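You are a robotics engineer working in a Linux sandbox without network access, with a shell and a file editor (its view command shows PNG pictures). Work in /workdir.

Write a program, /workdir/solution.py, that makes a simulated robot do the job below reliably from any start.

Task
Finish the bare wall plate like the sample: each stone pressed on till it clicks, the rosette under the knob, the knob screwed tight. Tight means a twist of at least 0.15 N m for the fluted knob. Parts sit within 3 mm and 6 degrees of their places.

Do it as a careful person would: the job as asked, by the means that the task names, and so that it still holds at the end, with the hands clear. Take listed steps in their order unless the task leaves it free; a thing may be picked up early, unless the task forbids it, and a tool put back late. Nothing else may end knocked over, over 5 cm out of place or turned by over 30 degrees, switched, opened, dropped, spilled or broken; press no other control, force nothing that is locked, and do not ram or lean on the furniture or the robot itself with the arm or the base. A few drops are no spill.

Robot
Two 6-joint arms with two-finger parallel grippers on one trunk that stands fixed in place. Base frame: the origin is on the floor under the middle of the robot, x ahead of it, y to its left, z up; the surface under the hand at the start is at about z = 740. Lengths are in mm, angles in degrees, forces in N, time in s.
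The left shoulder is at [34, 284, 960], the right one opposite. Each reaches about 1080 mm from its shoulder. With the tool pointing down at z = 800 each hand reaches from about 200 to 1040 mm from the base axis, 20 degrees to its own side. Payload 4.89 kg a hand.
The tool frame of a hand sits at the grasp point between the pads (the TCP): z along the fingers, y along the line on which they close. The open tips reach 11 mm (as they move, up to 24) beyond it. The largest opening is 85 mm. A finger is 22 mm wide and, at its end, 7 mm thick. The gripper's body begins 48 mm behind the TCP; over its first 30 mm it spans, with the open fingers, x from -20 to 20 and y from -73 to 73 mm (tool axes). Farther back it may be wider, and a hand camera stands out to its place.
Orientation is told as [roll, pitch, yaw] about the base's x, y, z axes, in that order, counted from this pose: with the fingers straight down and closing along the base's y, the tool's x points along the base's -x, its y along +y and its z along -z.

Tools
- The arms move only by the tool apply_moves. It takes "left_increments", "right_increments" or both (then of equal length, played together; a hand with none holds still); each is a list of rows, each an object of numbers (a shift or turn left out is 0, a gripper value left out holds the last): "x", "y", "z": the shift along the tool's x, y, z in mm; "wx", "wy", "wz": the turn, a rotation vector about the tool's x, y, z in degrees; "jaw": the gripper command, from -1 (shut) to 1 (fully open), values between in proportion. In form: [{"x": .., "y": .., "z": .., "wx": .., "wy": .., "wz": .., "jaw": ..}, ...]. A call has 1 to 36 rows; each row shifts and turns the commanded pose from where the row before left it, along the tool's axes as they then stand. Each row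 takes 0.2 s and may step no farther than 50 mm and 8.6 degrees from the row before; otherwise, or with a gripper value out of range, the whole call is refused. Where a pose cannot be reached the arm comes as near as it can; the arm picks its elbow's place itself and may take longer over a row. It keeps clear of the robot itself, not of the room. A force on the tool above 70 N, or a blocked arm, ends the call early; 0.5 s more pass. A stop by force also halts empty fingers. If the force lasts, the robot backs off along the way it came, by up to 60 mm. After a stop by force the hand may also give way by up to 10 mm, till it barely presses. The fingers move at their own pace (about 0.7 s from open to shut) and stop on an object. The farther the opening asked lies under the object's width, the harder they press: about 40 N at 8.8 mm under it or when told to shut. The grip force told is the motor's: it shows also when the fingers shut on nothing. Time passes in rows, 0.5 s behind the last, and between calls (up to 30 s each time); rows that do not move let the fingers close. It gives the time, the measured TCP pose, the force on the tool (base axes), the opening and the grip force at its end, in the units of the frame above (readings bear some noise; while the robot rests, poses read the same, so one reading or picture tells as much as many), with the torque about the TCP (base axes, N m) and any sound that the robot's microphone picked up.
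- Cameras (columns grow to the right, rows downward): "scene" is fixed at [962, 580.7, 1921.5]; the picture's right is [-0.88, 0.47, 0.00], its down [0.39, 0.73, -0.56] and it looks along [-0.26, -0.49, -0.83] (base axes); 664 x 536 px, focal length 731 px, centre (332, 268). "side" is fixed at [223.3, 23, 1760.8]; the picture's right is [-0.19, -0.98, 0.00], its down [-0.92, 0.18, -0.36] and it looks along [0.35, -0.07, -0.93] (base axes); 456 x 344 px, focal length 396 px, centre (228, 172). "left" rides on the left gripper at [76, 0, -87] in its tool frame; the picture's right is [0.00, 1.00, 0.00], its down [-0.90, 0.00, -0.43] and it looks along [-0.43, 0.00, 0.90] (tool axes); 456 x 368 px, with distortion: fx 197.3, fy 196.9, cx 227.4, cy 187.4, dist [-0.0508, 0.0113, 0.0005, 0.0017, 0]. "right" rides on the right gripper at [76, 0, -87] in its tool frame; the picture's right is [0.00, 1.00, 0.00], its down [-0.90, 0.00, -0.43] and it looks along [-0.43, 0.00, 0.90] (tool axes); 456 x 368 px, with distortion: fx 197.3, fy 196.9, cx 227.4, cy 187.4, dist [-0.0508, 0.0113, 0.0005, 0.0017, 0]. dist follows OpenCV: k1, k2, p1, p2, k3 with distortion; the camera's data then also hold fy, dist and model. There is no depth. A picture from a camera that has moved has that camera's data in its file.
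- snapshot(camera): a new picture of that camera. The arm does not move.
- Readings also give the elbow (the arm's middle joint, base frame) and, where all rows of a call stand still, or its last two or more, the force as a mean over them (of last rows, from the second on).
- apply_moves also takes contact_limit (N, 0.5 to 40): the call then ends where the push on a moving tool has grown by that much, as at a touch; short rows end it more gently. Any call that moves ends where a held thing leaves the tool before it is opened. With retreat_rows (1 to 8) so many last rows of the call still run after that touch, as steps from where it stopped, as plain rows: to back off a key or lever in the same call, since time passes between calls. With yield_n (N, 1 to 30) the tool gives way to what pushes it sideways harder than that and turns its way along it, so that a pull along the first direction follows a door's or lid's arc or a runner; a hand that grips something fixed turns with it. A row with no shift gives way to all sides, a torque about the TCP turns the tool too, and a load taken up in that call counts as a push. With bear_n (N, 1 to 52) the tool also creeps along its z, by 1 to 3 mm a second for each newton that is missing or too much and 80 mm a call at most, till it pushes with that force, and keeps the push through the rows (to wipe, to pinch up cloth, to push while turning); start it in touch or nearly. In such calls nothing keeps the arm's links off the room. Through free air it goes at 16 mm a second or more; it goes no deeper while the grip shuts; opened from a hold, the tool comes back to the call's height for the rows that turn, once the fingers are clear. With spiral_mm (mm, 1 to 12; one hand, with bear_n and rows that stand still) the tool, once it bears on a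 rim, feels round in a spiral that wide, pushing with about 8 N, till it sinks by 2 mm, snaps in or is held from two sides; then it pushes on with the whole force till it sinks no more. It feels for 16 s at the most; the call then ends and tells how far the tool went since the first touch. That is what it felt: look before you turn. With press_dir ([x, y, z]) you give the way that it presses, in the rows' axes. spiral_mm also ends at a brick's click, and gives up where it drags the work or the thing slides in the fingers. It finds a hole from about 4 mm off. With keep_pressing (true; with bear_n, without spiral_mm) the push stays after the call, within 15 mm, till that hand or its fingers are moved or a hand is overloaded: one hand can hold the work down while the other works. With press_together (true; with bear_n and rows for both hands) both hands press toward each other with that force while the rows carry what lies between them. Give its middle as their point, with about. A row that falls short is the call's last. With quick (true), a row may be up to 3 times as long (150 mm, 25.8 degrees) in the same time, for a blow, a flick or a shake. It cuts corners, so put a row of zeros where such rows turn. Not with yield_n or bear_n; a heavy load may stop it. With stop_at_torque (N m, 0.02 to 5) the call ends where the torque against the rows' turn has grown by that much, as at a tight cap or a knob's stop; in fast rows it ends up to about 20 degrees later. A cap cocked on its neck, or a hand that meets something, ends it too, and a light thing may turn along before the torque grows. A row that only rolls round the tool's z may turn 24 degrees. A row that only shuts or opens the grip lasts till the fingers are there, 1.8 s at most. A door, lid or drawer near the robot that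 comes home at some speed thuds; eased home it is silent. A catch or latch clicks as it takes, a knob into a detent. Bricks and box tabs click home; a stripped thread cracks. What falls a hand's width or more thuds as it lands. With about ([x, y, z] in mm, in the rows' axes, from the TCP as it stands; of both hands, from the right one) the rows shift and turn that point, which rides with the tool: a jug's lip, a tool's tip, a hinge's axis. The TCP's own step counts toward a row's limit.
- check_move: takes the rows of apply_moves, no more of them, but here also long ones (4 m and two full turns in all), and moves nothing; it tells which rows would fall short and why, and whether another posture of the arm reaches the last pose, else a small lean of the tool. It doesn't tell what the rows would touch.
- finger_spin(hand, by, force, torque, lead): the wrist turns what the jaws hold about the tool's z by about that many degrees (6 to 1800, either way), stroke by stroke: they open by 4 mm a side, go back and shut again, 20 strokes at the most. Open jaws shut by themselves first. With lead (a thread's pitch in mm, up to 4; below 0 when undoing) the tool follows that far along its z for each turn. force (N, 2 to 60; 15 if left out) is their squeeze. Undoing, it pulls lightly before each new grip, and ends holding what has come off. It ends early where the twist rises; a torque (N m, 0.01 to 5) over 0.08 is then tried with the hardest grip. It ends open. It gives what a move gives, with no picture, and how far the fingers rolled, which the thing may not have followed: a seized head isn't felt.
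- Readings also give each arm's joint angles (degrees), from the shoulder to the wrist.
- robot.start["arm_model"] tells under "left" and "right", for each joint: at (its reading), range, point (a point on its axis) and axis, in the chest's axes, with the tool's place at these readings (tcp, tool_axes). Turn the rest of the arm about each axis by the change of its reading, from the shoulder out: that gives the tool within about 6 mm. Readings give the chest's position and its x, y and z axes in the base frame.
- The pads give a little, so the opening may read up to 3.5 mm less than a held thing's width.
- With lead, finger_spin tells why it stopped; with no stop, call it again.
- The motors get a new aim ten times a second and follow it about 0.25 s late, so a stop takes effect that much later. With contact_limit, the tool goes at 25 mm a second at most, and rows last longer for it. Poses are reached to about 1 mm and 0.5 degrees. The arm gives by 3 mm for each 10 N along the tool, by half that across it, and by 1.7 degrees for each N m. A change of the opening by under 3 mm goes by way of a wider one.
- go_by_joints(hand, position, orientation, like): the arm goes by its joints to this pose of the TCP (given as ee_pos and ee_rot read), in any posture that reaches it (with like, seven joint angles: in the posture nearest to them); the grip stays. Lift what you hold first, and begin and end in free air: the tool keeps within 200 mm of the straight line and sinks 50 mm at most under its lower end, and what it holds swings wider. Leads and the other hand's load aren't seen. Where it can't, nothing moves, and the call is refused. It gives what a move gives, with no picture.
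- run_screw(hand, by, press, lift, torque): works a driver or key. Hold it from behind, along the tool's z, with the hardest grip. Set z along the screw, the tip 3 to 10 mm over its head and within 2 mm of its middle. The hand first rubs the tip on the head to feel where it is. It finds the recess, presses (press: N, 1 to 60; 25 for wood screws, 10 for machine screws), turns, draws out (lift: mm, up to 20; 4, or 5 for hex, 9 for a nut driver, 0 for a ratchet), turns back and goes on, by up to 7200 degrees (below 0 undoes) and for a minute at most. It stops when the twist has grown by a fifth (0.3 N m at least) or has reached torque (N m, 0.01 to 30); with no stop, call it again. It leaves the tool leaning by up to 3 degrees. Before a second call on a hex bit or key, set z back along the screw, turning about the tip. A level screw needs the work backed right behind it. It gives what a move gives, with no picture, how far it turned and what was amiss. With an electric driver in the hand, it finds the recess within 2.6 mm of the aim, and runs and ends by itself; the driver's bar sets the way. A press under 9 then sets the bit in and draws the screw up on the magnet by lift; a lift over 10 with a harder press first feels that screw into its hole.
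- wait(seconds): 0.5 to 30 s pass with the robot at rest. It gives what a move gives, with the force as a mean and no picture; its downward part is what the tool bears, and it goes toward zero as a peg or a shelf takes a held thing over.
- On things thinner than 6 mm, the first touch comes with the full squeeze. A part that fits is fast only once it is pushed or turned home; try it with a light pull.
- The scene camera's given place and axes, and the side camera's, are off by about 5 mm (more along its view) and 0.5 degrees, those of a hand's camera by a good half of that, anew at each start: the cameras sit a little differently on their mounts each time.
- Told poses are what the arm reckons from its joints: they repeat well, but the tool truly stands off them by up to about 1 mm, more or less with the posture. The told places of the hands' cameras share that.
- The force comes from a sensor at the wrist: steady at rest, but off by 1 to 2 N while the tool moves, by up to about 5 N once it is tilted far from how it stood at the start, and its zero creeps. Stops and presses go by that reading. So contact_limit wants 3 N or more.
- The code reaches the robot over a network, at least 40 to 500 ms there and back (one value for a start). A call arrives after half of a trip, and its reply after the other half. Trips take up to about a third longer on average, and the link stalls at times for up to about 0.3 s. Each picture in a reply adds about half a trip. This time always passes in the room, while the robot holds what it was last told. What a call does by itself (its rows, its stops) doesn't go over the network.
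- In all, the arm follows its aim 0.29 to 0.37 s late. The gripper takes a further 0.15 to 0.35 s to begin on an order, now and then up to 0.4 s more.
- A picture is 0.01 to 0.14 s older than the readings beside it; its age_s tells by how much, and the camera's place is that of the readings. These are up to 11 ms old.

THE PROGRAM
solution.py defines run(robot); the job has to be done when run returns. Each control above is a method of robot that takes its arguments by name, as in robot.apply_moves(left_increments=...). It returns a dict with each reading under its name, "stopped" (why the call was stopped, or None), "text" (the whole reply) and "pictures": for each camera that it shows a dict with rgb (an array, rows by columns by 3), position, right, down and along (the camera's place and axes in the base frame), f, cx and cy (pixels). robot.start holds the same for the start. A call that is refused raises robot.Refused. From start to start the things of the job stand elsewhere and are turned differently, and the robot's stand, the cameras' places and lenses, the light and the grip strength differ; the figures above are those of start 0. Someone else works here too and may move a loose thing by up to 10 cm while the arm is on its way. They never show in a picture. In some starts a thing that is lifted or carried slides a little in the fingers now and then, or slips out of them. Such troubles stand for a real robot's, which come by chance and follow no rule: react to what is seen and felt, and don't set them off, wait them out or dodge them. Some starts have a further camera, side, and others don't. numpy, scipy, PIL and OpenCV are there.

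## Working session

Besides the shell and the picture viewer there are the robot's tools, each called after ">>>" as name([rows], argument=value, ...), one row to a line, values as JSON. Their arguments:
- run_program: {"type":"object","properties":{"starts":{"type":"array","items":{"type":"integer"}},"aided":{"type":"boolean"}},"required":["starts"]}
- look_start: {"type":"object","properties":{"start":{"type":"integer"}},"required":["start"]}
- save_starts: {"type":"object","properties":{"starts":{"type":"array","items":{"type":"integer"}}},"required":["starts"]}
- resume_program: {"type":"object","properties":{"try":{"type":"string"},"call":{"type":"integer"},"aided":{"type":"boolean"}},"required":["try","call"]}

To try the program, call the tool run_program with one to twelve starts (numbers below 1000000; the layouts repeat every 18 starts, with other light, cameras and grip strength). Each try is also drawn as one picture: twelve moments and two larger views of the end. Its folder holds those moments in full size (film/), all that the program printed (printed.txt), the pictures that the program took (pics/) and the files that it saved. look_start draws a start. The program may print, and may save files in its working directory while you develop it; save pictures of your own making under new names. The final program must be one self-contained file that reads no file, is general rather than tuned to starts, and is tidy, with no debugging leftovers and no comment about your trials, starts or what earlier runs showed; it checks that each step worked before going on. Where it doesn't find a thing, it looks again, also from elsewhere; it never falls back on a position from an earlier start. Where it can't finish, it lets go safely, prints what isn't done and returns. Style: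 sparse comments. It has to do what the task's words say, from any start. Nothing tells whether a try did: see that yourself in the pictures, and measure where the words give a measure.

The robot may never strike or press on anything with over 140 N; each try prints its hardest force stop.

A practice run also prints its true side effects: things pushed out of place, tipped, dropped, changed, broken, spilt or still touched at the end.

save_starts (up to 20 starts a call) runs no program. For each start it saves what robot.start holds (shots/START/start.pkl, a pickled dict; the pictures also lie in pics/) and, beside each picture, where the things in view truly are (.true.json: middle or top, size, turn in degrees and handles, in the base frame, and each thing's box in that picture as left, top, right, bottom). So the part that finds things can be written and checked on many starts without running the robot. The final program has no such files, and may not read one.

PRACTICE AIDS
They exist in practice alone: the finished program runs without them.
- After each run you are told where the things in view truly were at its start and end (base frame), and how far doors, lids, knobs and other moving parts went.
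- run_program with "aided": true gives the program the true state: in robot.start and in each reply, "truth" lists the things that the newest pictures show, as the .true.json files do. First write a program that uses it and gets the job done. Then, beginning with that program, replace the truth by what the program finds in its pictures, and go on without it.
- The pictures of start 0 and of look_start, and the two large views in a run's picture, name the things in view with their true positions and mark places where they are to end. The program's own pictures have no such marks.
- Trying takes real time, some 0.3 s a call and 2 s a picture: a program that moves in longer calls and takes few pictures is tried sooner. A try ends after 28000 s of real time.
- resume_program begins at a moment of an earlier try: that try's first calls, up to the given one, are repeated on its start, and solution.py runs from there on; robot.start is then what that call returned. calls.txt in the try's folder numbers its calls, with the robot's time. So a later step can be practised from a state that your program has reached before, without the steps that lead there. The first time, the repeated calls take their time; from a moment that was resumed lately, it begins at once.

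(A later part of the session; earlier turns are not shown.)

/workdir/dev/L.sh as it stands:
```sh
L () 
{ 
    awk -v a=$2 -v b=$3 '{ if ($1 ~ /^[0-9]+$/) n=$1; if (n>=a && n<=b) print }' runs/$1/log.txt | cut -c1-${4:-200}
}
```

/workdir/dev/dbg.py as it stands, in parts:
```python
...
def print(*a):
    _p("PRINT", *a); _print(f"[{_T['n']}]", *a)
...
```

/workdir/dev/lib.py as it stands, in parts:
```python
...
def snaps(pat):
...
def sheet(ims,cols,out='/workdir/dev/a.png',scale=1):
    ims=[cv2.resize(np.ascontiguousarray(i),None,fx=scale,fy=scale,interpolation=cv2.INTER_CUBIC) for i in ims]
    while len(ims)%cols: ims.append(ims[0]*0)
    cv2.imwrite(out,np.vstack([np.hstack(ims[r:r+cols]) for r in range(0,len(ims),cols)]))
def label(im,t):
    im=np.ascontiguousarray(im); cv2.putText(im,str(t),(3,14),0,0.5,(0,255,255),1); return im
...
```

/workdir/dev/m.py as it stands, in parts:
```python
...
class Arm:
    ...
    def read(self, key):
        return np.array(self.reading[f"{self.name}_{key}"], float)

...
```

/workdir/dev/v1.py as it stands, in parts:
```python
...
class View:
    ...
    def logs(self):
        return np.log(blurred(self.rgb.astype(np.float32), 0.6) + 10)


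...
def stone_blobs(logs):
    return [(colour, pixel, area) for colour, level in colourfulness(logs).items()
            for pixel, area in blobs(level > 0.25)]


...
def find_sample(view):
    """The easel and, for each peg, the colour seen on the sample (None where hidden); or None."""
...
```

```bash
cd /workdir && . dev/L.sh; L 016_start27 0 80 170 | grep -v "views_round"; cat > dev/t30.py <<'E'
exec(open('/workdir/dev/lib.py').read())
S=[d for d in snaps('016_start27') if d['who'][-1]=='read_sample']
ims=[]
for d in S:
    r=find_sample(d['view']); print(d['i'], r and (r[0],r[1]))
    im=np.ascontiguousarray(d['view'].rgb[...,::-1])
    for c,p,a in stone_blobs(d['view'].logs()): cv2.circle(im,tuple(int(x) for x in p),2,(255,255,255),-1)
    ims.append(label(im,d['i']))
print([t for t in S[0]['truth'] if 'sample' in t['name'] or 'easel' in t['name']][:3])
sheet(ims[:3]+ims[-3:],3)
E
python3 dev/t30.py
```

```text
1 2.3 l look_around/park/travel [428.7, 519.2, 959.5] [-0.3, -0.2, -0.1] F [-0.1, -0.4, 0.0] Tz 0.0 w 85.1 0.1  
2 4.4 r look_around/park/travel [429.2, -519.9, 959.9] [0.2, -0.2, 0.0] F [0.6, 0.9, -0.3] Tz 0.0 w 85.1 0.0  
3 snap scene look_around/scene pic 0 
4 6.7 l look_around/survey/travel [521.3, 230.2, 959.0] [0.5, 0.3, 0.0] F [-0.6, 0.5, -0.2] Tz 0.01 w 85.1 0.1  
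5 snap left look_around/survey pic 1 
6 8.4 l look_around/survey/travel [680.1, 230.5, 960.7] [-0.1, -24.7, 0.1] F [0.1, -0.4, -2.3] Tz 0.01 w 85.1 0.1  
7 snap left look_around/survey pic 2 
8 10.6 l look_around/calibrate/travel [721.0, -5.3, 879.7] [-0.1, -0.2, 0.3] F [-0.2, 0.1, 0.0] Tz 0.01 w 85.1 0.1  
9 snap left look_around/calibrate pic 3 
   PLATE 40 moved [3.03, 7.63, 3.39] err [-0.97, -0.37, 0.39]
18 25.5 l look_around/read_sample/travel [672.9, 2.5, 930.3] [-0.1, -39.8, 0.2] F [0.8, -0.9, -2.4] Tz 0.04 w 85.1 0.1  
19 snap left look_around/read_sample pic 8 
20 27.5 l look_around/read_sample/travel [613.0, 122.9, 960.1] [-0.1, -40.0, -0.1] F [0.7, -1.0, -2.1] Tz 0.08 w 85.1 0.0  
21 snap left look_around/read_sample pic 9 
22 30.0 l look_around/read_sample/travel [612.7, -117.6, 959.0] [0.7, -40.1, -0.4] F [1.2, -0.3, -2.1] Tz 0.03 w 85.1 0.0  
23 snap left look_around/read_sample pic 10 
PRINT Setback: the sample could not be read.
24 34.2 l look_around/park/travel [430.1, 520.4, 955.8] [-0.4, -0.3, 0.0] F [-0.6, -0.2, -0.1] Tz 0.0 w 85.1 0.0  
25 35.1 l look_around/park/travel [430.4, 520.3, 960.2] [0.2, 0.1, 0.0] F [-0.7, -0.8, -0.5] Tz -0.01 w 85.1 0.1  
26 36.1 r look_around/park/travel [430.5, -520.8, 960.0] [0.0, 0.0, 0.0] F [-0.2, 0.2, -0.3] Tz 0.01 w 85.1 0.0  
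27 snap scene look_around/scene pic 11 
28 38.3 l look_around/survey/travel [519.5, 228.8, 961.1] [0.4, 0.3, 0.0] F [-0.1, 0.0, -0.5] Tz 0.02 w 85.1 0.0  
29 snap left look_around/survey pic 12 
30 39.9 l look_around/survey/travel [680.6, 230.6, 960.7] [-0.6, -25.0, 0.1] F [-0.2, -0.7, -1.9] Tz 0.04 w 85.1 0.0  
31 snap left look_around/survey pic 13 
32 41.7 l look_around/survey/travel [699.6, 39.5, 959.2] [0.3, -25.1, 0.3] F [0.5, 0.1, -1.6] Tz -0.04 w 85.1 0.0  
33 snap left look_around/survey pic 14 
34 43.9 l look_around/survey/travel [430.8, 61.7, 959.9] [-0.1, -0.3, -0.1] F [0.2, -0.4, -0.3] Tz 0.02 w 85.1 0.0  
35 snap left look_around/survey pic 15 
36 46.2 l look_around/calibrate/travel [719.3, -5.7, 878.7] [0.0, 0.3, -0.1] F [-0.4, -0.7, 0.6] Tz 0.02 w 85.1 0.1  
37 snap left look_around/calibrate pic 16 
   PLATE 40 moved [3.2, 7.44, 3.22] err [-0.8, -0.56, 0.22]
46 61.4 l look_around/read_sample/travel [673.5, 1.7, 930.0] [0.1, -39.5, -0.3] F [0.9, -0.9, -3.5] Tz 0.05 w 85.1 0.0  
47 snap left look_around/read_sample pic 21 
48 63.3 l look_around/read_sample/travel [612.4, 122.6, 959.9] [-0.1, -40.4, 0.2] F [0.4, -1.0, -2.7] Tz 0.07 w 85.1 0.1  
49 snap left look_around/read_sample pic 22 
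50 65.7 l look_around/read_sample/travel [612.8, -118.2, 958.8] [0.5, -40.0, -0.3] F [1.5, -0.3, -3.0] Tz 0.0 w 85.1 0.0  
51 snap left look_around/read_sample pic 23 
PRINT Setback: the sample could not be read.
52 70.1 l look_around/park/travel [430.1, 520.4, 959.2] [-0.2, -0.1, 0.1] F [-0.3, -0.8, 0.3] Tz 0.02 w 85.1 0.0  
53 71.0 r look_around/park/travel [430.1, -519.4, 960.1] [-0.3, 0.3, 0.0] F [-0.2, -0.3, -0.3] Tz 0.01 w 85.1 0.2  
54 snap scene look_around/scene pic 24 
55 73.4 l look_around/survey/travel [519.8, 229.8, 959.3] [0.0, 0.1, 0.1] F [-0.5, -0.5, -0.5] Tz 0.02 w 85.1 0.0  
56 snap left look_around/survey pic 25 
57 75.0 l look_around/survey/travel [680.1, 229.1, 959.6] [-0.1, -24.6, -0.3] F [-0.4, -1.3, -2.2] Tz 0.07 w 85.1 0.1  
58 snap left look_around/survey pic 26 
59 77.0 l look_around/survey/travel [700.9, 40.4, 959.1] [0.3, -25.1, 0.2] F [0.3, -0.1, -1.6] Tz 0.01 w 85.1 0.0  
60 snap left look_around/survey pic 27 
61 79.2 l look_around/survey/travel [430.2, 61.0, 959.5] [-0.2, -0.6, 0.0] F [0.1, -1.0, -0.5] Tz 0.03 w 85.1 0.1  
62 snap left look_around/survey pic 28 
63 81.5 l look_around/calibrate/travel [718.3, -5.6, 877.2] [0.1, 0.5, 0.0] F [-0.8, -0.5, -0.2] Tz 0.02 w 85.1 0.0  
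64 snap left look_around/calibrate pic 29 
   PLATE 40 moved [3.02, 7.6, 3.21] err [-0.98, -0.4, 0.21]
73 96.5 l look_around/read_sample/travel [673.5, 2.4, 930.4] [0.4, -39.8, 0.0] F [0.8, -0.5, -3.2] Tz 0.01 w 85.1 0.1  
74 snap left look_around/read_sample pic 34 
75 100.3 l use/park/travel [431.5, 520.0, 958.0] [-0.3, -0.5, -0.2] F [-0.6, -1.0, 0.0] Tz 0.01 w 85.1 0.0  
76 102.4 r look_around/survey/travel [519.4, -230.2, 960.3] [-0.1, 0.0, 0.0] F [0.5, -0.4, -0.5] Tz 0.0 w 85.1 0.0  
77 snap right look_around/survey pic 35 
78 104.0 r look_around/survey/travel [680.1, -230.1, 961.2] [0.2, -24.9, 0.0] F [-0.8, 3.0, 0.6] Tz -0.2 w 85.1 0.1  
79 snap right look_around/survey pic 36 
80 106.0 r look_around/calibrate/travel [723.0, 2.8, 879.9] [-0.1, -0.3, -0.1] F [0.0, -0.1, -0.6] Tz -0.03 w 85.1 0.0  
8 (Easel(middle=array([924.854063  ,  48.28634774, 921.63461551]), yaw=np.float64(-0.30667828322662155), spin=np.float64(-0.14942128959679843)), ['green', 'green', 'green', 'green', 'red', 'red', None, 'red', 'blue', 'blue', 'blue', 'blue'])
9 (Easel(middle=array([923.50145421,  48.44912884, 920.95365867]), yaw=np.float64(-0.5960632541582709), spin=np.float64(-0.03632028515835646)), ['green', 'green', 'green', 'green', None, 'red', 'red', 'red', 'blue', 'blue', 'blue', 'blue'])
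10 (Easel(middle=array([924.49195929,  47.54003162, 920.97342816]), yaw=np.float64(-0.4808850562075585), spin=np.float64(0.14140434664109822)), ['green', None, None, None, 'red', 'red', 'red', 'red', 'blue', None, 'blue', 'blue'])
21 (Easel(middle=array([924.16492417,  48.29684931, 920.85399699]), yaw=np.float64(-0.3558304975090728), spin=np.float64(0.061510808386138226)), ['green', 'green', 'green', 'green', 'red', 'red', None, 'red', 'blue', 'blue', 'blue', 'blue'])
22 (Easel(middle=array([923.45257142,  48.28919329, 920.51569213]), yaw=np.float64(-0.47380249237441796), spin=np.float64(0.03655763769209561)), ['green', 'green', 'green', 'green', None, 'red', 'red', 'red', 'blue', 'blue', 'blue', 'blue'])
23 (Easel(middle=array([924.47054682,  47.44986884, 920.59359483]), yaw=np.float64(-0.32847592829918376), spin=np.float64(-0.11420999847868371)), ['green', None, None, None, 'red', 'red', 'red', 'red', 'blue', None, 'blue', 'blue'])
34 (Easel(middle=array([924.80150363,  47.93920638, 921.20100841]), yaw=np.float64(-0.1873638651653386), spin=np.float64(-0.08216991167136753)), ['green', 'green', 'green', 'green', 'red', 'red', 'red', 'red', 'blue', 'blue', 'blue', 'blue'])
[]
```

View /workdir/dev/a.png

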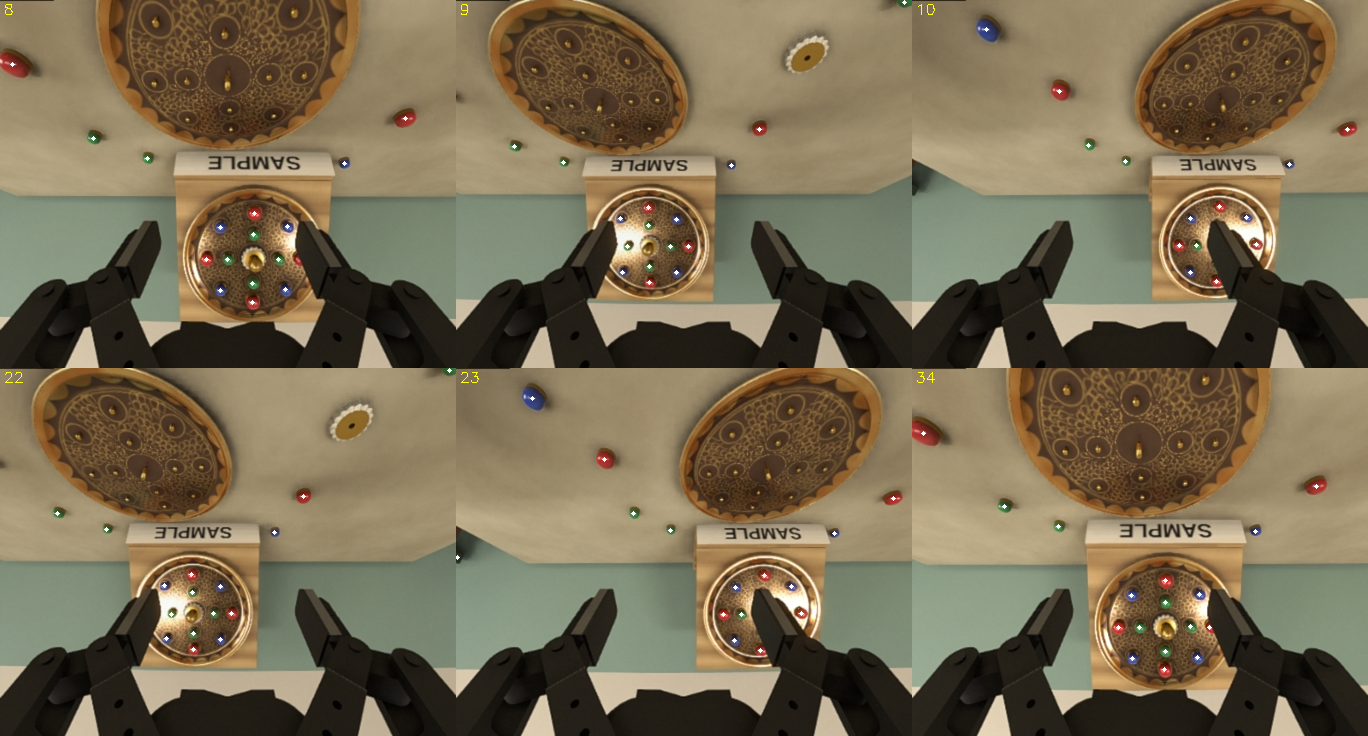

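```bash
cd /workdir; ls; ls dev; cat mk.sh; wc -l dev/v0.py dev/v1.py dev/m.py dev/dbg.py; cat dev/v0.py
```

```text
dev
mk.sh
pics
runs
shots
solution.py
start0
L.sh
a.png
b.png
base.py
cal.pkl
cam.py
cases.pkl
data.py
dbg.py
e1.py
e2.py
e3.py
e4.py
ed.py
evalcases.py
lib.py
m.bak
m.pre
m.py
m_left0.png
m_left1.png
m_old.txt
m_right0.png
m_right1.png
m_scene0.png
m_scene1.png
m_side0.png
m_side1.png
mkcases.py
mont.py
t1.py
t10.py
t11.py
t12.py
t13.py
t14.py
t15.py
t16.py
t17.py
t18.py
t2.py
t20.py
t21.py
t22.py
t23.py
t24.py
t25.py
t26.py
t27.py
t28.py
t29.py
t3.py
t30.py
t31.py
t32.py
t33.py
t34.py
t35.py
t36.py
t37.py
t38.py
t4.py
t5.py
t6.py
t7.py
t8.py
t9.py
tile.py
v0.bak
v0.py
v1.bak
v1.pre
v1.py
v1_old.txt
x_chk.py
x_drop.py
x_stress.py
x_stress2.py
#!/bin/bash
cd /workdir
if [ "$1" = final ]; then cat dev/v0.py dev/v1.py dev/m.py > solution.py; else cat dev/v0.py dev/v1.py dev/m.py dev/dbg.py $1 > solution.py; fi
python3 -m py_compile solution.py && rm -rf __pycache__; python3 -m pyflakes solution.py 2>/dev/null; wc -l solution.py
  102 dev/v0.py
  613 dev/v1.py
  844 dev/m.py
   56 dev/dbg.py
 1615 total
"""Finishes the bare wall plate like the sample: stones, then rosette, then knob.

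Lengths are in mm, angles in degrees, forces in N, all in the base frame unless said otherwise.
"""
from dataclasses import dataclass

import cv2
import numpy as np
from scipy.ndimage import gaussian_filter1d
from scipy.optimize import least_squares, linear_sum_assignment
from scipy.spatial.transform import Rotation

UP = np.array([0.0, 0.0, 1.0])
TOOL_DOWN = np.diag([-1.0, 1.0, -1.0])
TABLE = 740.0

# The plate; heights count from the table.
PLATE_RADIUS, PLATE_FLOOR, RIM_INSIDE, RIM_TOP = 126.0, 7.0, 105.0, 16.0
PEG_TOP, STUD_TOP = 13.0, 26.0
FLOOR = TABLE + PLATE_FLOOR
PEG_RING, STUD_RING = 13.8, 26.0
PEG_POLAR = ([(45.0, a) for a in range(0, 360, 90)] + [(83.0, a) for a in range(0, 360, 90)]
             + [(83.0, a) for a in range(45, 360, 90)])
PEGS = np.array([[r * np.cos(np.radians(a)), r * np.sin(np.radians(a))] for r, a in PEG_POLAR])
STUD = len(PEGS)  # its number among the engraved rings

# The easel: the sample's stones lie in a leaning plane whose middle is set back from the label.
SAMPLE_HEIGHT, SAMPLE_LEAN, SAMPLE_SETBACK = 181.0, 30.0, 62.0
EASEL_HALF_WIDTH, EASEL_DEPTH, EASEL_HEIGHT = 138.0, 190.0, 325.0

COLOURS = ("red", "green", "blue")
PLAIN, GOLD, GLASS, HOLE = range(4)
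PETAL_PITCH = 22.5
KNOB_START, KNOB_SEAT, THREAD_PITCH = 23.7, 17.6, 1.0

# The arms, and the hand in tool axes.
WRIST_OFFSET, WRIST_LINK, WRIST_RADIUS, TOOL_LENGTH = 127.0, 100.0, 60.0, 242.0
MIN_STRETCH, MAX_STRETCH, EASY_REACH = 180.0, 800.0, 880.0
FULL_OPENING, FINGER_HALF_WIDTH = 85.0, 11.0
FINGER_THICKNESS = ((0, 7), (6, 8), (12, 10), (20, 14), (28, 19), (45, 28))  # by distance from the tip
GRIPPER_BODY = np.array([[x, y, z] for x in (-20, 20) for y in (-73, 73) for z in (-48, -78)], float)
HAND_POINTS = np.array([[x * dx, y * dy, z] for dx in (-1, 0, 1) for dy in (-1, 0, 1) for x, y, z in (
    (11, 30, 24), (15, 55, -15), (20, 73, -48), (20, 73, -78), (65, 45, -105), (65, 45, -150), (50, 50, -220),
    (55, 55, -300))] + [[100, y, z] for y in (-25, 25) for z in (-75, -115)], float)

# The way of working.
PARK = np.array([430.0, 520.0, 960.0])
MAIN_SURVEY = ((520, 230, 0), (680, 230, 25))  # x, y to the hand's side, lean
WIDER_SURVEY = ((450, 430, 0), (680, 450, 25), (700, 40, 25), (430, 60, 0))
VIEWS_ROUND = ((70, 0, 20, 85), (0, 0, 20, 85), (-70, 0, 20, 85), (0, 25, -10, 75))  # yaw, lean, beyond, height
LEANS, TIPPING_LEANS = (0, 10, 17, 24, 30), (-55, -35, -15, 0, 15, 35)
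LIFT, PICK_SPARE, RELEASE_SPARE = 48.0, 12.0, 7.0
AMPLE_ROOM, BULK_MARGIN = 7.0, 10.0
TOUCH, TUG, PRESS = 5.0, 3.5, 14.0
TIGHTEN, TIGHT = 0.24, 0.19  # N m
GOOD_MATCH, HOLE_WEIGHT = 0.42, 4.0
MAX_SETBACKS = 14


def swept(profile, foot, axis=UP):
    """Points on the surface that a profile of (height, radius) pairs sweeps about an axis."""
    u = np.cross(axis, [0.6, 0.0, 0.8])
    u = u / np.linalg.norm(u)
    a = np.radians(np.arange(0, 360, 7.5))[:, None]
    circle = np.cos(a) * u + np.sin(a) * np.cross(axis, u)
    return np.vstack([foot + z * axis + r * circle for z, r in profile])


def dome(radius, shoulder, top):
    return tuple((shoulder + (top - shoulder) * np.sin(a), radius * np.cos(a)) for a in np.linspace(0, np.pi / 2, 7))


@dataclass(frozen=True)
class Shape:
    radius: float
    height: float
    grip: float = 0.0  # height of the finger tips over its foot when it is held
    feature: tuple = ()  # the profile by which it is located
    pieces: tuple = ()  # material and profile of each, from the foot up

    def hull(self, foot, margin=0.0):
        return swept(((0, self.radius + margin), (self.height, self.radius + margin)), foot)


def stone_shape(radius, glass_radius):
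    glass, setting = ((5.8, glass_radius),) + dome(glass_radius, 9.0, 17.7), ((0, radius - 0.3), (5.8, radius - 0.3))
    return Shape(radius, 18.0, 2.0, glass, (BORE, (GOLD, setting), (GLASS, glass)))


BORE = (HOLE, ((0, 2.4),))
ROSETTE_FACE = ((10.6, 16.2),)
KNOB_FOOT = ((0, 9.6), (9.8, 6.3))
KNOB_HEAD = ((10.0, 7.0), (12.5, 11.4), (20.5, 11.4), (24.7, 8.3), (27.7, 3.5), (29.0, 0.0))
SHAPES = {
    "red": stone_shape(12.5, 11.9),
    "green": stone_shape(10.0, 9.2),
    "blue": stone_shape(10.0, 9.4),
    "rosette": Shape(22.0, 10.6, 1.5, ((10.6, 3.0),), (BORE, (GOLD, ((0, 13.8),)), (PLAIN, ((0, 22), (8, 22))),
                                                       (GOLD, ROSETTE_FACE), (HOLE, ((10.6, 2.4),)))),
    "knob": Shape(12.0, 29.0, 7.0, KNOB_FOOT + KNOB_HEAD, (BORE, (GOLD, KNOB_FOOT), (GOLD, KNOB_HEAD))),
}
PLATE_SHAPE = Shape(PLATE_RADIUS, RIM_TOP)
```

```bash
cd /workdir; cat dev/v1.py
```

```text
def heading(degrees):
    a = np.radians(degrees)
    return np.stack([np.cos(a), np.sin(a)], -1)


def turned(points, degrees):
    c, s = heading(degrees)
    return np.asarray(points, float) @ np.array([[c, s], [-s, c]])


def at_height(xy, z):
    xy = np.asarray(xy, float)
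    return np.concatenate([xy, np.broadcast_to(np.asarray(z, float)[..., None], xy.shape[:-1] + (1,))], -1)


def over_table(xy, height=0.0):
    return at_height(xy, TABLE + height)


def wrapped(degrees, period):
    return (degrees + period / 2) % period - period / 2


def blurred(image, sigma):
    return cv2.GaussianBlur(image, (0, 0), sigma)


def peak_offset(before, top, after):
    return np.clip(0.5 * (before - after) / np.minimum(before - 2 * top + after, -1e-9), -1, 1)


class View:
    """A picture with its camera. mount corrects the told place: a shift and a turn in camera axes."""

    def __init__(self, picture, mount=np.zeros(6)):
        self.picture = picture
        u, _, v = np.linalg.svd(np.array([picture["right"], picture["down"], picture["along"]], float).T)
        self.origin = np.asarray(picture["position"], float) + u @ v @ mount[:3]
        self.axes = u @ v @ Rotation.from_rotvec(mount[3:], degrees=True).as_matrix()
        self.focal = np.array([picture["f"], picture.get("fy", picture["f"])], float)
        self.centre = np.array([picture["cx"], picture["cy"]], float)
        self.dist = np.array(picture.get("dist", np.zeros(5)), float)
        self.rgb = picture["rgb"]
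        self.hiding = []  # outlines of things in the way

    def distorted(self, n):
        k1, k2, p1, p2, k3 = self.dist
        x, y = n[..., 0], n[..., 1]
        r2 = np.minimum(x * x + y * y, 4.0)
        gain = 1 + r2 * (k1 + r2 * (k2 + r2 * k3))
        return np.stack([x * gain + 2 * p1 * x * y + p2 * (r2 + 2 * x * x),
                         y * gain + 2 * p2 * x * y + p1 * (r2 + 2 * y * y)], -1)

    def depth(self, points):
        return (np.asarray(points, float) - self.origin) @ self.axes[:, 2]

    def project(self, points):
        q = (np.asarray(points, float) - self.origin) @ self.axes
        return self.distorted(q[..., :2] / np.maximum(q[..., 2:], 1e-3)) * self.focal + self.centre

    def rays(self, pixels):
        seen = (np.asarray(pixels, float) - self.centre) / self.focal
        n = seen
        for _ in range(8):
            n = n + seen - self.distorted(n)
        return at_height(n, 1.0) @ self.axes.T

    def on_level(self, pixels, z):
        """Where the pixels' rays meet the level z."""
        ray = self.rays(pixels)
        run = (z - self.origin[2]) / np.minimum(ray[..., 2], -1e-3)
        return self.origin[:2] + ray[..., :2] * run[..., None]

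    def inside(self, pixels, margin=0):
        rows, cols = self.rgb.shape[:2]
        return ((pixels >= margin) & (pixels <= np.array([cols, rows]) - 1 - margin)).all(-1)

    def sample(self, image, pixels):
        p = pixels.astype(np.float32)
        return cv2.remap(image, p[..., 0], p[..., 1], cv2.INTER_LINEAR, borderMode=cv2.BORDER_REPLICATE)

    def level_grid(self, centre, z, half, step):
        """The pixels of a square grid on the level z; x runs along its columns."""
        a = np.arange(-half, half + step / 2, step)
        return self.project(at_height(np.stack(np.meshgrid(a, a), -1) + centre, z))

    def logs(self):
        return np.log(blurred(self.rgb.astype(np.float32), 0.6) + 10)


def colourfulness(logs):
    """For each colour of stone, by how much its channel outweighs the other two."""
    r, g, b = np.moveaxis(logs, -1, 0)
    return {"red": (r - np.maximum(g, b)) - 0.45 - 0.5 * np.maximum(g - b - 0.2, 0),
            "green": g - np.maximum(r, b) + 0.03, "blue": b - np.maximum(r, g) - 0.03}


def goldness(logs):
    r, g, b = np.moveaxis(logs, -1, 0)
    return np.clip(np.minimum(2 * g - r - b, 0.3 + 3 * (r - g)), 0.05, 0.7)


@dataclass
class Plate:
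    centre: np.ndarray
    yaw: float

    def pegs(self):
        return self.centre + turned(PEGS, self.yaw)

    def ring_centres(self):
        return np.vstack([self.pegs(), self.centre])


def plate_roughly(views):
    """The middle of the brown disc with bare table round it, or None."""
    middle, half, step = np.array([700.0, 0.0]), 600, 5
    a = np.arange(-170, 171, step)
    radius = np.hypot(*np.meshgrid(a, a))
    disc, collar = (radius < PLATE_RADIUS - 8), (radius > PLATE_RADIUS + 12) & (radius < 170)
    votes = weight = 0
    for view in views:
        pixels = view.level_grid(middle, TABLE + 10, half, step)
        r, g, b = np.moveaxis(view.sample(view.logs(), pixels), -1, 0)
        seen = view.inside(pixels) & (r > 4.0) & (r - b > 0.02) & (g < 5.55)
        if seen.sum() < 500:
            continue
        brown = (r - b) + 1.5 * (r - g)
        brown = brown - np.median(brown[seen]) > 0.35
        votes = votes + (seen & brown).astype(np.float32)
        weight = weight + seen.astype(np.float32)
    if np.isscalar(weight):
        return None

    def share(mask):
        kernel = mask.astype(np.float32) / mask.sum()
        return cv2.filter2D(votes, -1, kernel) / (cv2.filter2D(weight, -1, kernel) + 0.1)

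    _, best, _, where = cv2.minMaxLoc(share(disc) - share(collar))
    return middle - half + step * np.array(where) if best > 0.5 else None


class Engraving:
    """How well the engraved rings match at each place of the plate's floor, as seen in one view."""
    STEP = 0.5

    def __init__(self, view, centre, reach, stones):
        self.view, self.stones = view, stones
        half = RIM_INSIDE + reach
        self.corner = centre - half
        pixels = view.level_grid(centre, FLOOR, half, self.STEP)
        logs = view.logs()
        self.covered = covering(view, view.hiding)
        glass = {colour: level > 0.2 for colour, level in colourfulness(logs).items()}
        hidden = cv2.dilate(np.any(list(glass.values()), 0).astype(np.uint8), np.ones((5, 5), np.uint8)) | self.covered
        grey = view.sample(np.log(view.rgb[..., :2].sum(-1).astype(np.float32) + 20), pixels)
        lines = np.clip((blurred(grey, 0.4 / self.STEP) - blurred(grey, 1.4 / self.STEP)) / 0.06, -1.5, 1.5)
        lines *= view.inside(pixels, 2) * (1 - view.sample(hidden.astype(np.float32), pixels))
        self.small, self.large = (cv2.filter2D(lines, -1, self.ring(r)) for r in (PEG_RING, STUD_RING))
        pixels = view.level_grid(centre, FLOOR + 11, half, self.STEP)
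        self.glass = {colour: blurred(view.sample((glass[colour] & ~self.covered).astype(np.float32), pixels)
                                      * view.inside(pixels), 6 / self.STEP) for colour in set(stones.values())}

    def ring(self, radius):
        n = int((radius + 3) / self.STEP)
        a = np.arange(-n, n + 1) * self.STEP
        off = np.hypot(*np.meshgrid(a, a)) - radius
        line = np.exp(-0.5 * (off / 0.5) ** 2)
        inner = np.exp(-0.5 * ((off + 1.6) / 0.6) ** 2)
        return ((line / line.sum() - 0.5 * inner / inner.sum()) / 1.5).astype(np.float32)

    def search(self, centre, reach, yaws):
        """The best whole pattern within reach of centre."""
        small, large = (cv2.dilate(m, np.ones((5, 5), np.uint8)) for m in (self.small, self.large))
        n = int(reach / self.STEP)
        middle = (centre - self.corner) / self.STEP

        def window(response, offset):
            x, y = np.round(middle + offset / self.STEP).astype(int)
            return response[y - n:y + n + 1, x - n:x + n + 1]

        best = (-np.inf, None)
        for yaw in yaws:
            places = turned(PEGS, yaw)
            total = window(large, np.zeros(2)) + sum(window(small, place) for place in places)
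            total = total + sum(window(self.glass[colour], places[peg]) for peg, colour in self.stones.items())
            _, score, _, where = cv2.minMaxLoc(blurred(total, 1.5))
            if score > best[0]:
                best = (score, Plate(centre + (np.array(where) - n) * self.STEP, float(yaw)))
        return best[1]

    def rings(self, plate, reach):
        """The rings found near their places on that plate: their numbers, pixels and strengths."""
        n, found = int(reach / self.STEP), []
        for k, place in enumerate(plate.ring_centres()):
            if k in self.stones:
                stone = fit_part(self.view, self.stones[k], place, FLOOR, self.covered)
                if stone is not None:
                    found.append((k, self.view.project(at_height(stone, FLOOR)), 0.5))
                continue
            response = self.small if k < len(PEGS) else self.large
            x, y = np.round((place - self.corner) / self.STEP).astype(int)
            w = response[y - n:y + n + 1, x - n:x + n + 1]
            _, top, _, (i, j) = cv2.minMaxLoc(w)
            if top > 0.15 and 0 < i < 2 * n and 0 < j < 2 * n:
                fine = [x - n + i + peak_offset(*w[j, i - 1:i + 2]), y - n + j + peak_offset(*w[j - 1:j + 2, i])]
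                middle = at_height(self.corner + np.array(fine) * self.STEP, FLOOR)
                found.append((k, self.view.project(middle), top))
        return [np.array(column) for column in zip(*found)] if found else None


def ring_errors(view, rings, plate, height_error=0.0):
    numbers, pixels, strengths = rings
    errors = view.on_level(pixels, FLOOR + height_error) - plate.ring_centres()[numbers]
    return errors * np.minimum(strengths / 0.6, 1)[:, None]


def find_plate(view, guess, reach, turn, stones, tolerance=0.8):
    """The plate's place from its engraved rings, within reach and turn of the guess, or None."""
    engraving = Engraving(view, guess.centre, reach + 8, stones)
    start = engraving.search(guess.centre, reach, guess.yaw + np.arange(-turn, turn + 0.5, 1.0))
    rings = engraving.rings(start, 4.0)
    if rings is None or len(rings[0]) < 4:
        return None

    def plate(x):
        return Plate(start.centre + x[:2], start.yaw + x[2])

    fit = least_squares(lambda x: np.append(ring_errors(view, rings, plate(x), x[3]), 0.15 * x[3]), np.zeros(4),
                        loss="cauchy", f_scale=tolerance / 2)
    errors = np.linalg.norm(fit.fun[:-1].reshape(-1, 2), axis=1) / np.minimum(rings[2] / 0.6, 1)
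    good = errors < tolerance
    return plate(fit.x) if good.sum() >= 4 and rings[2][good].sum() > (1.8 if reach < 10 else 2.6) else None


def calibrate(pictures, plate):
    """A hand camera's mount error and the plate's place, from views of the plate; None if they don't agree."""
    x = np.zeros(9)

    def placed(x):
        return Plate(plate.centre + x[6:8], plate.yaw + x[8])

    for reach in (12.0, 4.0, 3.0):
        seen = []
        for picture in pictures:
            now = placed(x)
            engraving = Engraving(View(picture, x[:6]), now.centre, reach + 8, {})
            rings = engraving.rings(engraving.search(now.centre, reach, now.yaw + np.arange(-3, 4)), 4.0)
            if rings is not None:
                seen.append((picture, rings))
        if len(seen) < 3:
            return None

        def residuals(x):
            errors = [ring_errors(View(picture, x[:6]), rings, placed(x)).ravel() for picture, rings in seen]
            return np.concatenate(errors + [x[:3] * 0.05, x[3:6] * 0.6])

        fit = least_squares(residuals, x, loss="soft_l1", f_scale=0.3)
        x = fit.x
    return (x[:6], placed(x)) if (np.abs(fit.fun) < 0.6).sum() > max(60, 0.7 * len(fit.fun)) else None


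def contrast(view, kind):
    """A picture that is high on the kind's feature and low round it."""
    if kind == "knob":
        return 0.6 * blurred(goldness(view.logs()), 0.9)
    r, g, b = np.moveaxis(blurred(view.rgb.astype(np.float32), 0.6), -1, 0)
    if kind == "rosette":
        return -0.5 * np.log(r + g + 120)
    high, low = {"red": (r, g), "green": (g, r), "blue": (b, r)}[kind]
    return (high - low) / (high + low + 40)


def fit_part(view, kind, xy, foot, covered=None):
    """Fits the outline of an upright part to its edges. Gives its place, or None if they don't match."""
    shape, image = SHAPES[kind], contrast(view, kind)
    normals = heading(np.arange(0, 360, 10.0))
    along = np.arange(-3.5, 3.6, 0.25)
    xy = np.array(xy, float)
    for _ in range(5):
        outline = view.project(swept(shape.feature, at_height(xy, foot)))
        rim = outline[np.argmax(outline @ normals.T, 0)]
        if not view.inside(rim, 2).all() or (covered is not None and (
                view.sample(covered.astype(np.uint8), rim[None]).mean() > 0.2)):
            return None
        profiles = view.sample(image, rim[:, None] + along[:, None] * normals[:, None])
        fall = -gaussian_filter1d(profiles, 2.0, axis=1, order=1, mode="nearest") * 4
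        k = np.argmax(fall[:, 1:-1], 1) + 1
        rows = np.arange(len(k))
        offsets = along[k] + 0.25 * peak_offset(fall[rows, k - 1], fall[rows, k], fall[rows, k + 1])
        clear = np.clip(fall[rows, k] / 0.06, 0, 1)
        middle = at_height(xy + np.array([[0, 0], [1, 0], [0, 1]]), foot + shape.feature[-1][0] * 0.7)
        pixels = view.project(middle)
        design = np.c_[normals @ (pixels[1:] - pixels[0]).T, np.ones(len(k))]
        weights = clear
        for _ in range(6):
            root = np.sqrt(weights)[:, None]
            step = np.linalg.lstsq(np.vstack([design * root, np.diag([0.05, 0.05, 0.7])]),
                                   np.append(offsets * root[:, 0], np.zeros(3)), rcond=None)[0]
            errors = offsets - design @ step
            weights = clear / (1 + (errors / 0.6) ** 2)
        xy += step[:2]
    match = np.mean((np.abs(errors) < 0.8) & (clear > 0.4))
    return xy if match > 0.45 and abs(step[2]) < 2.5 else None


def stone_sits(view, plate, peg, colour):
    place = plate.pegs()[peg]
    xy = fit_part(view, colour, place, FLOOR)
    return xy is not None and np.linalg.norm(xy - place) < 2.5


def petal_yaw(view, xy, foot):
    """The direction of a gap between the rosette's petals."""
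    angles = np.arange(0, 360, 1.5)
    pixels = view.project(at_height(xy + np.array([20.0, 20.7, 21.4])[:, None, None] * heading(angles), foot + 8.5))
    light = view.sample(view.logs()[..., 2], pixels).mean(0)
    light = np.clip(light - gaussian_filter1d(light, 8, mode="wrap"), -0.15, 0.15)
    return np.degrees(np.angle(-(light * np.exp(16j * np.radians(angles))).sum())) / 16


def blobs(mask):
    """Middle and area of each patch of the mask, its holes and dents filled."""
    for contour in cv2.findContours(mask.astype(np.uint8), cv2.RETR_EXTERNAL, cv2.CHAIN_APPROX_NONE)[0]:
        hull = cv2.convexHull(contour)
        m = cv2.moments(hull)
        if m["m00"] > 4 and cv2.contourArea(contour) > 0.55 * m["m00"]:
            yield np.array([m["m10"], m["m01"]]) / m["m00"], m["m00"] + cv2.arcLength(hull, True) / 2


def stone_blobs(logs):
    return [(colour, pixel, area) for colour, level in colourfulness(logs).items()
            for pixel, area in blobs(level > 0.25)]


def pixel_area(view, points):
    return cv2.contourArea(cv2.convexHull(view.project(points).astype(np.float32)))


def covering(view, outlines):
    mask = np.zeros(view.rgb.shape[:2], np.uint8)
    for points in outlines:
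        points = points[view.depth(points) > 20]
        if len(points) > 2:
            pixels = np.clip(view.project(points), -5000, 5000)
            cv2.fillConvexPoly(mask, cv2.convexHull(np.round(pixels).astype(np.int32)), 1)
    return mask > 0


@dataclass
class Easel:
    """middle is that of the sample's stones; yaw is 0 where the label faces the robot squarely."""
    middle: np.ndarray
    yaw: float = 0.0
    spin: float = 0.0

    def stones(self):
        across, up = turned(PEGS, self.spin).T
        back, rise = heading(90 - SAMPLE_LEAN)
        return self.middle[..., None, :] + at_height(turned(np.c_[up * back, -across], self.yaw), up * rise)

    def corners(self, margin):
        front, back, top = -SAMPLE_SETBACK - margin, EASEL_DEPTH - SAMPLE_SETBACK + margin, EASEL_HEIGHT + margin
        side = np.array([[front, 0], [front, 85], [front + 20, 200], [60, top], [back, top], [back, 0]])
        side = np.vstack([np.linspace(a, b, 4) for a, b in zip(side, np.roll(side, 1, 0))])
        return np.vstack([at_height(self.middle[:2] + turned(np.c_[side[:, 0], np.full(len(side), y)], self.yaw),
                                    self.middle[2] - SAMPLE_HEIGHT + side[:, 1])
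                          for y in np.linspace(-1, 1, 5) * (EASEL_HALF_WIDTH + margin)])

    def distance(self, points):
        """At most the distance from the points to the easel and its sample."""
        x, y = turned(points[..., :2] - self.middle[:2], -self.yaw).T
        z = points[..., 2] - self.middle[2]
        out, rise = heading(SAMPLE_LEAN)
        face = np.maximum(-x - SAMPLE_SETBACK, z * rise - x * out - 10)
        face = np.maximum(face, z + SAMPLE_HEIGHT - EASEL_HEIGHT)
        side = np.abs(y) - EASEL_HALF_WIDTH
        body = np.where((face > 0) & (side > 0), np.hypot(face, side), np.maximum(face, side))
        return np.minimum(body, np.sqrt((x + 14 * out) ** 2 + y ** 2 + (z - 14 * rise) ** 2) - 18)


def find_sample(view):
    """The easel and, for each peg, the colour seen on the sample (None where hidden); or None."""
    found = [b for b in stone_blobs(view.logs()) if b[2] < 2500]
    if len(found) < 6:
        return None
    pixels = np.array([b[1] for b in found])
    marks = np.ones(view.rgb.shape[:2], np.uint8)
    marks[tuple(np.round(pixels).astype(int).T[::-1])] = 0
    gaps = cv2.distanceTransform(marks, cv2.DIST_L2, 5)
    grid = np.stack(np.meshgrid(np.arange(600, 1400, 6.0), np.arange(-500, 500, 6.0)), -1).reshape(-1, 2)
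    grid = over_table(grid, SAMPLE_HEIGHT)
    grid = grid[(view.depth(grid) > 150) & view.inside(view.project(grid), -40)]
    if not 0 < len(grid) < 32000:
        return None
    best = (-1, None)
    for spin in range(0, 90, 9):
        points = Easel(grid, 0.0, spin).stones()
        at = view.project(points)
        off = view.sample(gaps, at) * view.depth(points) / view.focal[0]
        score = (np.exp(-0.5 * (off / 8) ** 2) * view.inside(at)).sum(1)
        if score.max() > best[0]:
            best = (score.max(), Easel(grid[score.argmax()], 0.0, spin))
    start = best[1]

    def easel(x):
        return Easel(start.middle + x[:3], x[3], start.spin + x[4])

    def misses(x):
        points = easel(x).stones()
        return (view.project(points)[:, None] - pixels) * (view.depth(points) / view.focal[0])[:, None, None]

    x = np.zeros(5)
    for limit in (16, 10, 6):
        off = np.linalg.norm(misses(x), axis=2)
        pegs = np.flatnonzero(off.min(1) < limit)
        if len(pegs) < 7:
            return None
        nearest = off.argmin(1)[pegs]
        x = least_squares(lambda x: np.append(misses(x)[pegs, nearest], [0.2 * x[2], 0.3 * x[3]]), x,
                          loss="soft_l1").x
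    colours = [None] * len(PEGS)
    for peg, k in zip(pegs, nearest):
        colours[peg] = found[k][0]
    return easel(x), colours


@dataclass(eq=False)
class Part:
    kind: str
    xy: np.ndarray
    range: float = 0.0  # from how far it was seen


def find_parts(view, plate, easel):
    """The loose parts on the table that this view shows."""
    logs = view.logs()
    slack = 3 if "dist" in view.picture else 20
    taken = covering(view, [PLATE_SHAPE.hull(over_table(plate.centre), slack), easel.corners(slack + 3)])
    probes = view.level_grid(plate.centre, TABLE, 400, 20).reshape(-1, 1, 2)
    probes = probes[view.inside(probes)[:, 0]]
    if len(probes) < 20:
        return []
    tones = view.sample(logs, probes)[:, 0][view.sample(taken.astype(np.uint8), probes)[:, 0] == 0]
    tones = tones[tones[:, 0] > 4.3]
    if len(tones) < 10:
        return []
    tint = np.median(tones - tones[:, 1:2], 0)

    def ring(xy, radius, z):
        pixels = view.project(over_table(xy + radius * heading(np.arange(0, 360, 15.0)), z))
        return view.sample(logs, pixels[None])[0]

    def on_bare_table(xy, radius):
        tones = ring(xy, radius + 12, 0)
        bare = (np.abs(tones - tones[:, 1:2] - tint).max(1) < 0.17) & (tones[:, 0] > 4.0)
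        return 280 < xy[0] < 1150 and abs(xy[1]) < 700 and bare.mean() > 0.3

    candidates = stone_blobs(logs)
    stones = np.max(list(colourfulness(logs).values()), 0) > 0.1
    gold = (logs[..., 1] - logs[..., 2] + tint[2] > 0.33) & (logs[..., 0] > logs[..., 1]) & ~stones & ~taken
    candidates += [("gold", pixel, area) for pixel, area in blobs(gold)]
    parts = []
    for kind, pixel, area in candidates:
        if kind == "gold":
            top = SHAPES["rosette"].height
            xy = view.on_level(pixel, TABLE + top)
            face = np.concatenate([ring(xy, r, top)[:, 1] for r in (8, 10, 12)])
            hole = np.median(face) - min(ring(xy, r, top)[:, 1].min() for r in (0, 1.5, 3))
            large = area > 0.55 * pixel_area(view, swept(ROSETTE_FACE, over_table(xy)))
            kind = "rosette" if large and hole > np.ptp(np.percentile(face, [10, 90])) else "knob"
        shape = SHAPES[kind]
        profile = ROSETTE_FACE if kind == "rosette" else shape.feature
        xy = view.on_level(pixel, TABLE + 0.58 * profile[0][0] + 0.42 * shape.height)
        share = area / max(pixel_area(view, swept(profile, over_table(xy))), 1)
        whole = view.inside(view.project(swept(profile, over_table(xy)))).all()
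        if kind not in COLOURS and (not whole or any(np.linalg.norm(xy - p.xy) < 16 for p in parts)):
            continue
        middle = over_table(xy, 10)
        free = easel.distance(middle) > 0 and np.linalg.norm(xy - plate.centre) > PLATE_RADIUS
        free = free and not taken[tuple(pixel[::-1].astype(int))] and on_bare_table(xy, shape.radius)
        if free and (0.3 if kind in COLOURS else 0.42) < share < 1.6:
            parts.append(Part(kind, xy, float(np.linalg.norm(middle - view.origin))))
    return parts


@dataclass
class Stance:
    """How a part lies. score sums the evidence for that; match is its share of the most there could be."""
    kind: str
    axis: np.ndarray
    middle: np.ndarray
    score: float = 0.0
    match: float = 0.0


def closed(image, size):
    return cv2.morphologyEx(image, cv2.MORPH_CLOSE, np.ones((size, size), np.uint8))


def evidence(view, kind):
    """For each material of such a part, how much each pixel speaks for or against it."""
    logs = view.logs()
    gold, light = goldness(logs), logs[..., :2].mean(-1)
    levels = {GOLD: np.clip((gold - np.percentile(gold, 55) - 0.26) / 0.12, -0.6, 1)}
    if kind in COLOURS:
        levels[GLASS] = np.clip((colourfulness(logs)[kind] - 0.12) / 0.15, -1, 1)
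    levels = {material: closed(level, 3) for material, level in levels.items()}
    dark = np.clip((closed(light, 13) - light - 0.35) / 0.2, -1, 1)
    levels[HOLE] = HOLE_WEIGHT * np.minimum(dark, closed(levels[GOLD], 13))
    free = ~covering(view, view.hiding)
    return {material: level * free for material, level in levels.items()}


def silhouette(view, shape, middle, axis, half):
    """The materials of a part as the view would show them, in a window round its middle."""
    foot, canvas = middle - axis * shape.height / 2, np.zeros((2 * half + 1, 2 * half + 1), np.uint8)
    for material, profile in shape.pieces[::1 if (view.origin - foot) @ axis > 0 else -1]:
        pixels = view.project(swept(profile, foot, axis)) - view.project(middle) + half
        cv2.fillConvexPoly(canvas, cv2.convexHull(np.round(pixels * 8).astype(np.int32)), material, shift=3)
    return canvas


def best_stance(views, maps, kind, near, shifts, axes, heights):
    """Tries all these shifts and axes, each at the heights of the middle that heights(axis) gives."""
    shape, windows = SHAPES[kind], []
    for view, levels in zip(views, maps):
        scale, centre = view.focal[0] / max(view.depth(near), 60), view.project(near)
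        if view.inside(centre, 5):
            half = int(1.4 * scale * np.hypot(shape.radius, shape.height / 2))
            reach = half + int(scale * (1.5 * shifts.max() + 20))
            corner = np.round(centre) - reach
            cut = np.c_[np.eye(2), -corner], (2 * reach + 1, 2 * reach + 1)
            windows.append((view, half, corner, {m: cv2.warpAffine(level, *cut) for m, level in levels.items()}))

    def fit(middles, axis, weigh):
        score = 0
        for view, half, corner, levels in windows:
            model = silhouette(view, shape, middles.mean((0, 1)), axis, half)
            total = sum(cv2.filter2D(weigh(level), -1, (model == m).astype(np.float32)) for m, level in levels.items())
            score = score + view.sample(total, view.project(middles) - corner)
        return score.max(), middles.reshape(-1, 3)[score.argmax()], axis

    if not windows:
        return Stance(kind, UP, near)
    grid = near[:2] + np.stack(np.meshgrid(shifts, shifts), -1).reshape(-1, 2)
    fits = [fit(np.array([at_height(grid, z) for z in heights(axis)]), axis, np.asarray) for axis in axes]
    score, middle, axis = max(fits, key=lambda f: f[0] * (1.05 if f[2][2] == 1 else 1))
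    return Stance(kind, axis, middle, score, score / (fit(middle[None, None], axis, np.abs)[0] + 100))


def directions(step, tilts):
    return [np.append(np.sin(np.radians(tilt)) * heading(a), np.cos(np.radians(tilt))) for tilt in tilts
            for a in np.linspace(0, 360, int(360 / step * np.sin(np.radians(tilt))) + 1, endpoint=False)]


def underside_share(view, middle):
    """How much enamel shows where only the larger, upper face of a level rosette has brass."""
    rings = np.array([10.0, 15.6, 18.5])[:, None, None] * heading(np.arange(0, 360, 5.0))
    pixels = view.project(middle + at_height(rings, SHAPES["rosette"].height / 2))
    brass, edge, enamel = np.median(view.sample(goldness(view.logs()), pixels), 1)
    return (brass - edge) / max(brass - enamel, 0.2)


def stance(views, kind, xy, floor, flat):
    """How such a part lies near xy. On a flat floor it cannot lean, nor rest any higher."""
    shape, maps = SHAPES[kind], [evidence(view, kind) for view in views]
    profile = np.vstack([piece for _, piece in shape.pieces]) - [shape.height / 2, 0]

    def heights(axis):
        lowest = floor + (profile @ [-axis[2], np.hypot(*axis[:2])]).max()
        return [lowest] if flat else lowest + np.arange(-3, 22, 2.0)

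    def axes(step):
        tilts = range(0, 91 if kind == "rosette" else 181, step)
        return directions(step, [tilt for tilt in tilts if not (flat and 0 < tilt < 80)])

    best = best_stance(views, maps, kind, at_height(xy, heights(UP)[0]), np.arange(-18, 19, 1.5), axes(30), heights)
    best = best_stance(views, maps, kind, best.middle, np.arange(-4, 4.1, 0.5),
                       [axis for axis in axes(10) if axis @ best.axis > 0.85], heights)
    if kind == "rosette" and flat and best.axis[2] == 1:
        best.axis = UP if np.median([underside_share(view, best.middle) for view in views]) < 0.5 else -UP
    return best


def likeliest(views, kinds, xy, floor, flat):
    return max((stance(views, kind, xy, floor, flat) for kind in kinds), key=lambda seen: seen.score)


def rosette_sits(view, plate):
    seen = stance([view], "rosette", plate.centre, FLOOR, flat=True)
    return (seen.match > GOOD_MATCH and seen.axis[2] == 1 and np.linalg.norm(seen.middle[:2] - plate.centre) < 3
            and abs(wrapped(petal_yaw(view, plate.centre, FLOOR) - plate.yaw, PETAL_PITCH)) < 3.5)


def stray_places(views, kinds, plate):
    """Up to three places on the plate where the views show something like such parts, the likeliest first."""
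    half, best = PLATE_RADIUS + 8, 0
    likeness = [np.max([level for kind in kinds for level in evidence(view, kind).values()], 0).clip(0, 1)
                for view in views]
    for z in FLOOR + np.arange(7, 40, 3.0):
        grids = [view.level_grid(plate.centre, z, half, 1.0) for view in views]
        votes = np.sort([blurred(view.sample(image, pixels) * view.inside(pixels), 6.0)
                         for view, image, pixels in zip(views, likeness, grids)], 0)
        best = np.maximum(best, 0.6 * votes[-1] + 0.4 * votes[-2])
    a = np.arange(-half, half + 0.5)
    best, places = best * (np.hypot(*np.meshgrid(a, a)) < half), []
    while len(places) < 3 and (peak := cv2.minMaxLoc(best))[1] > 0.25:
        places.append(plate.centre - half + np.array(peak[3]))
        cv2.circle(best, peak[3], 35, 0, -1)
    return places
```

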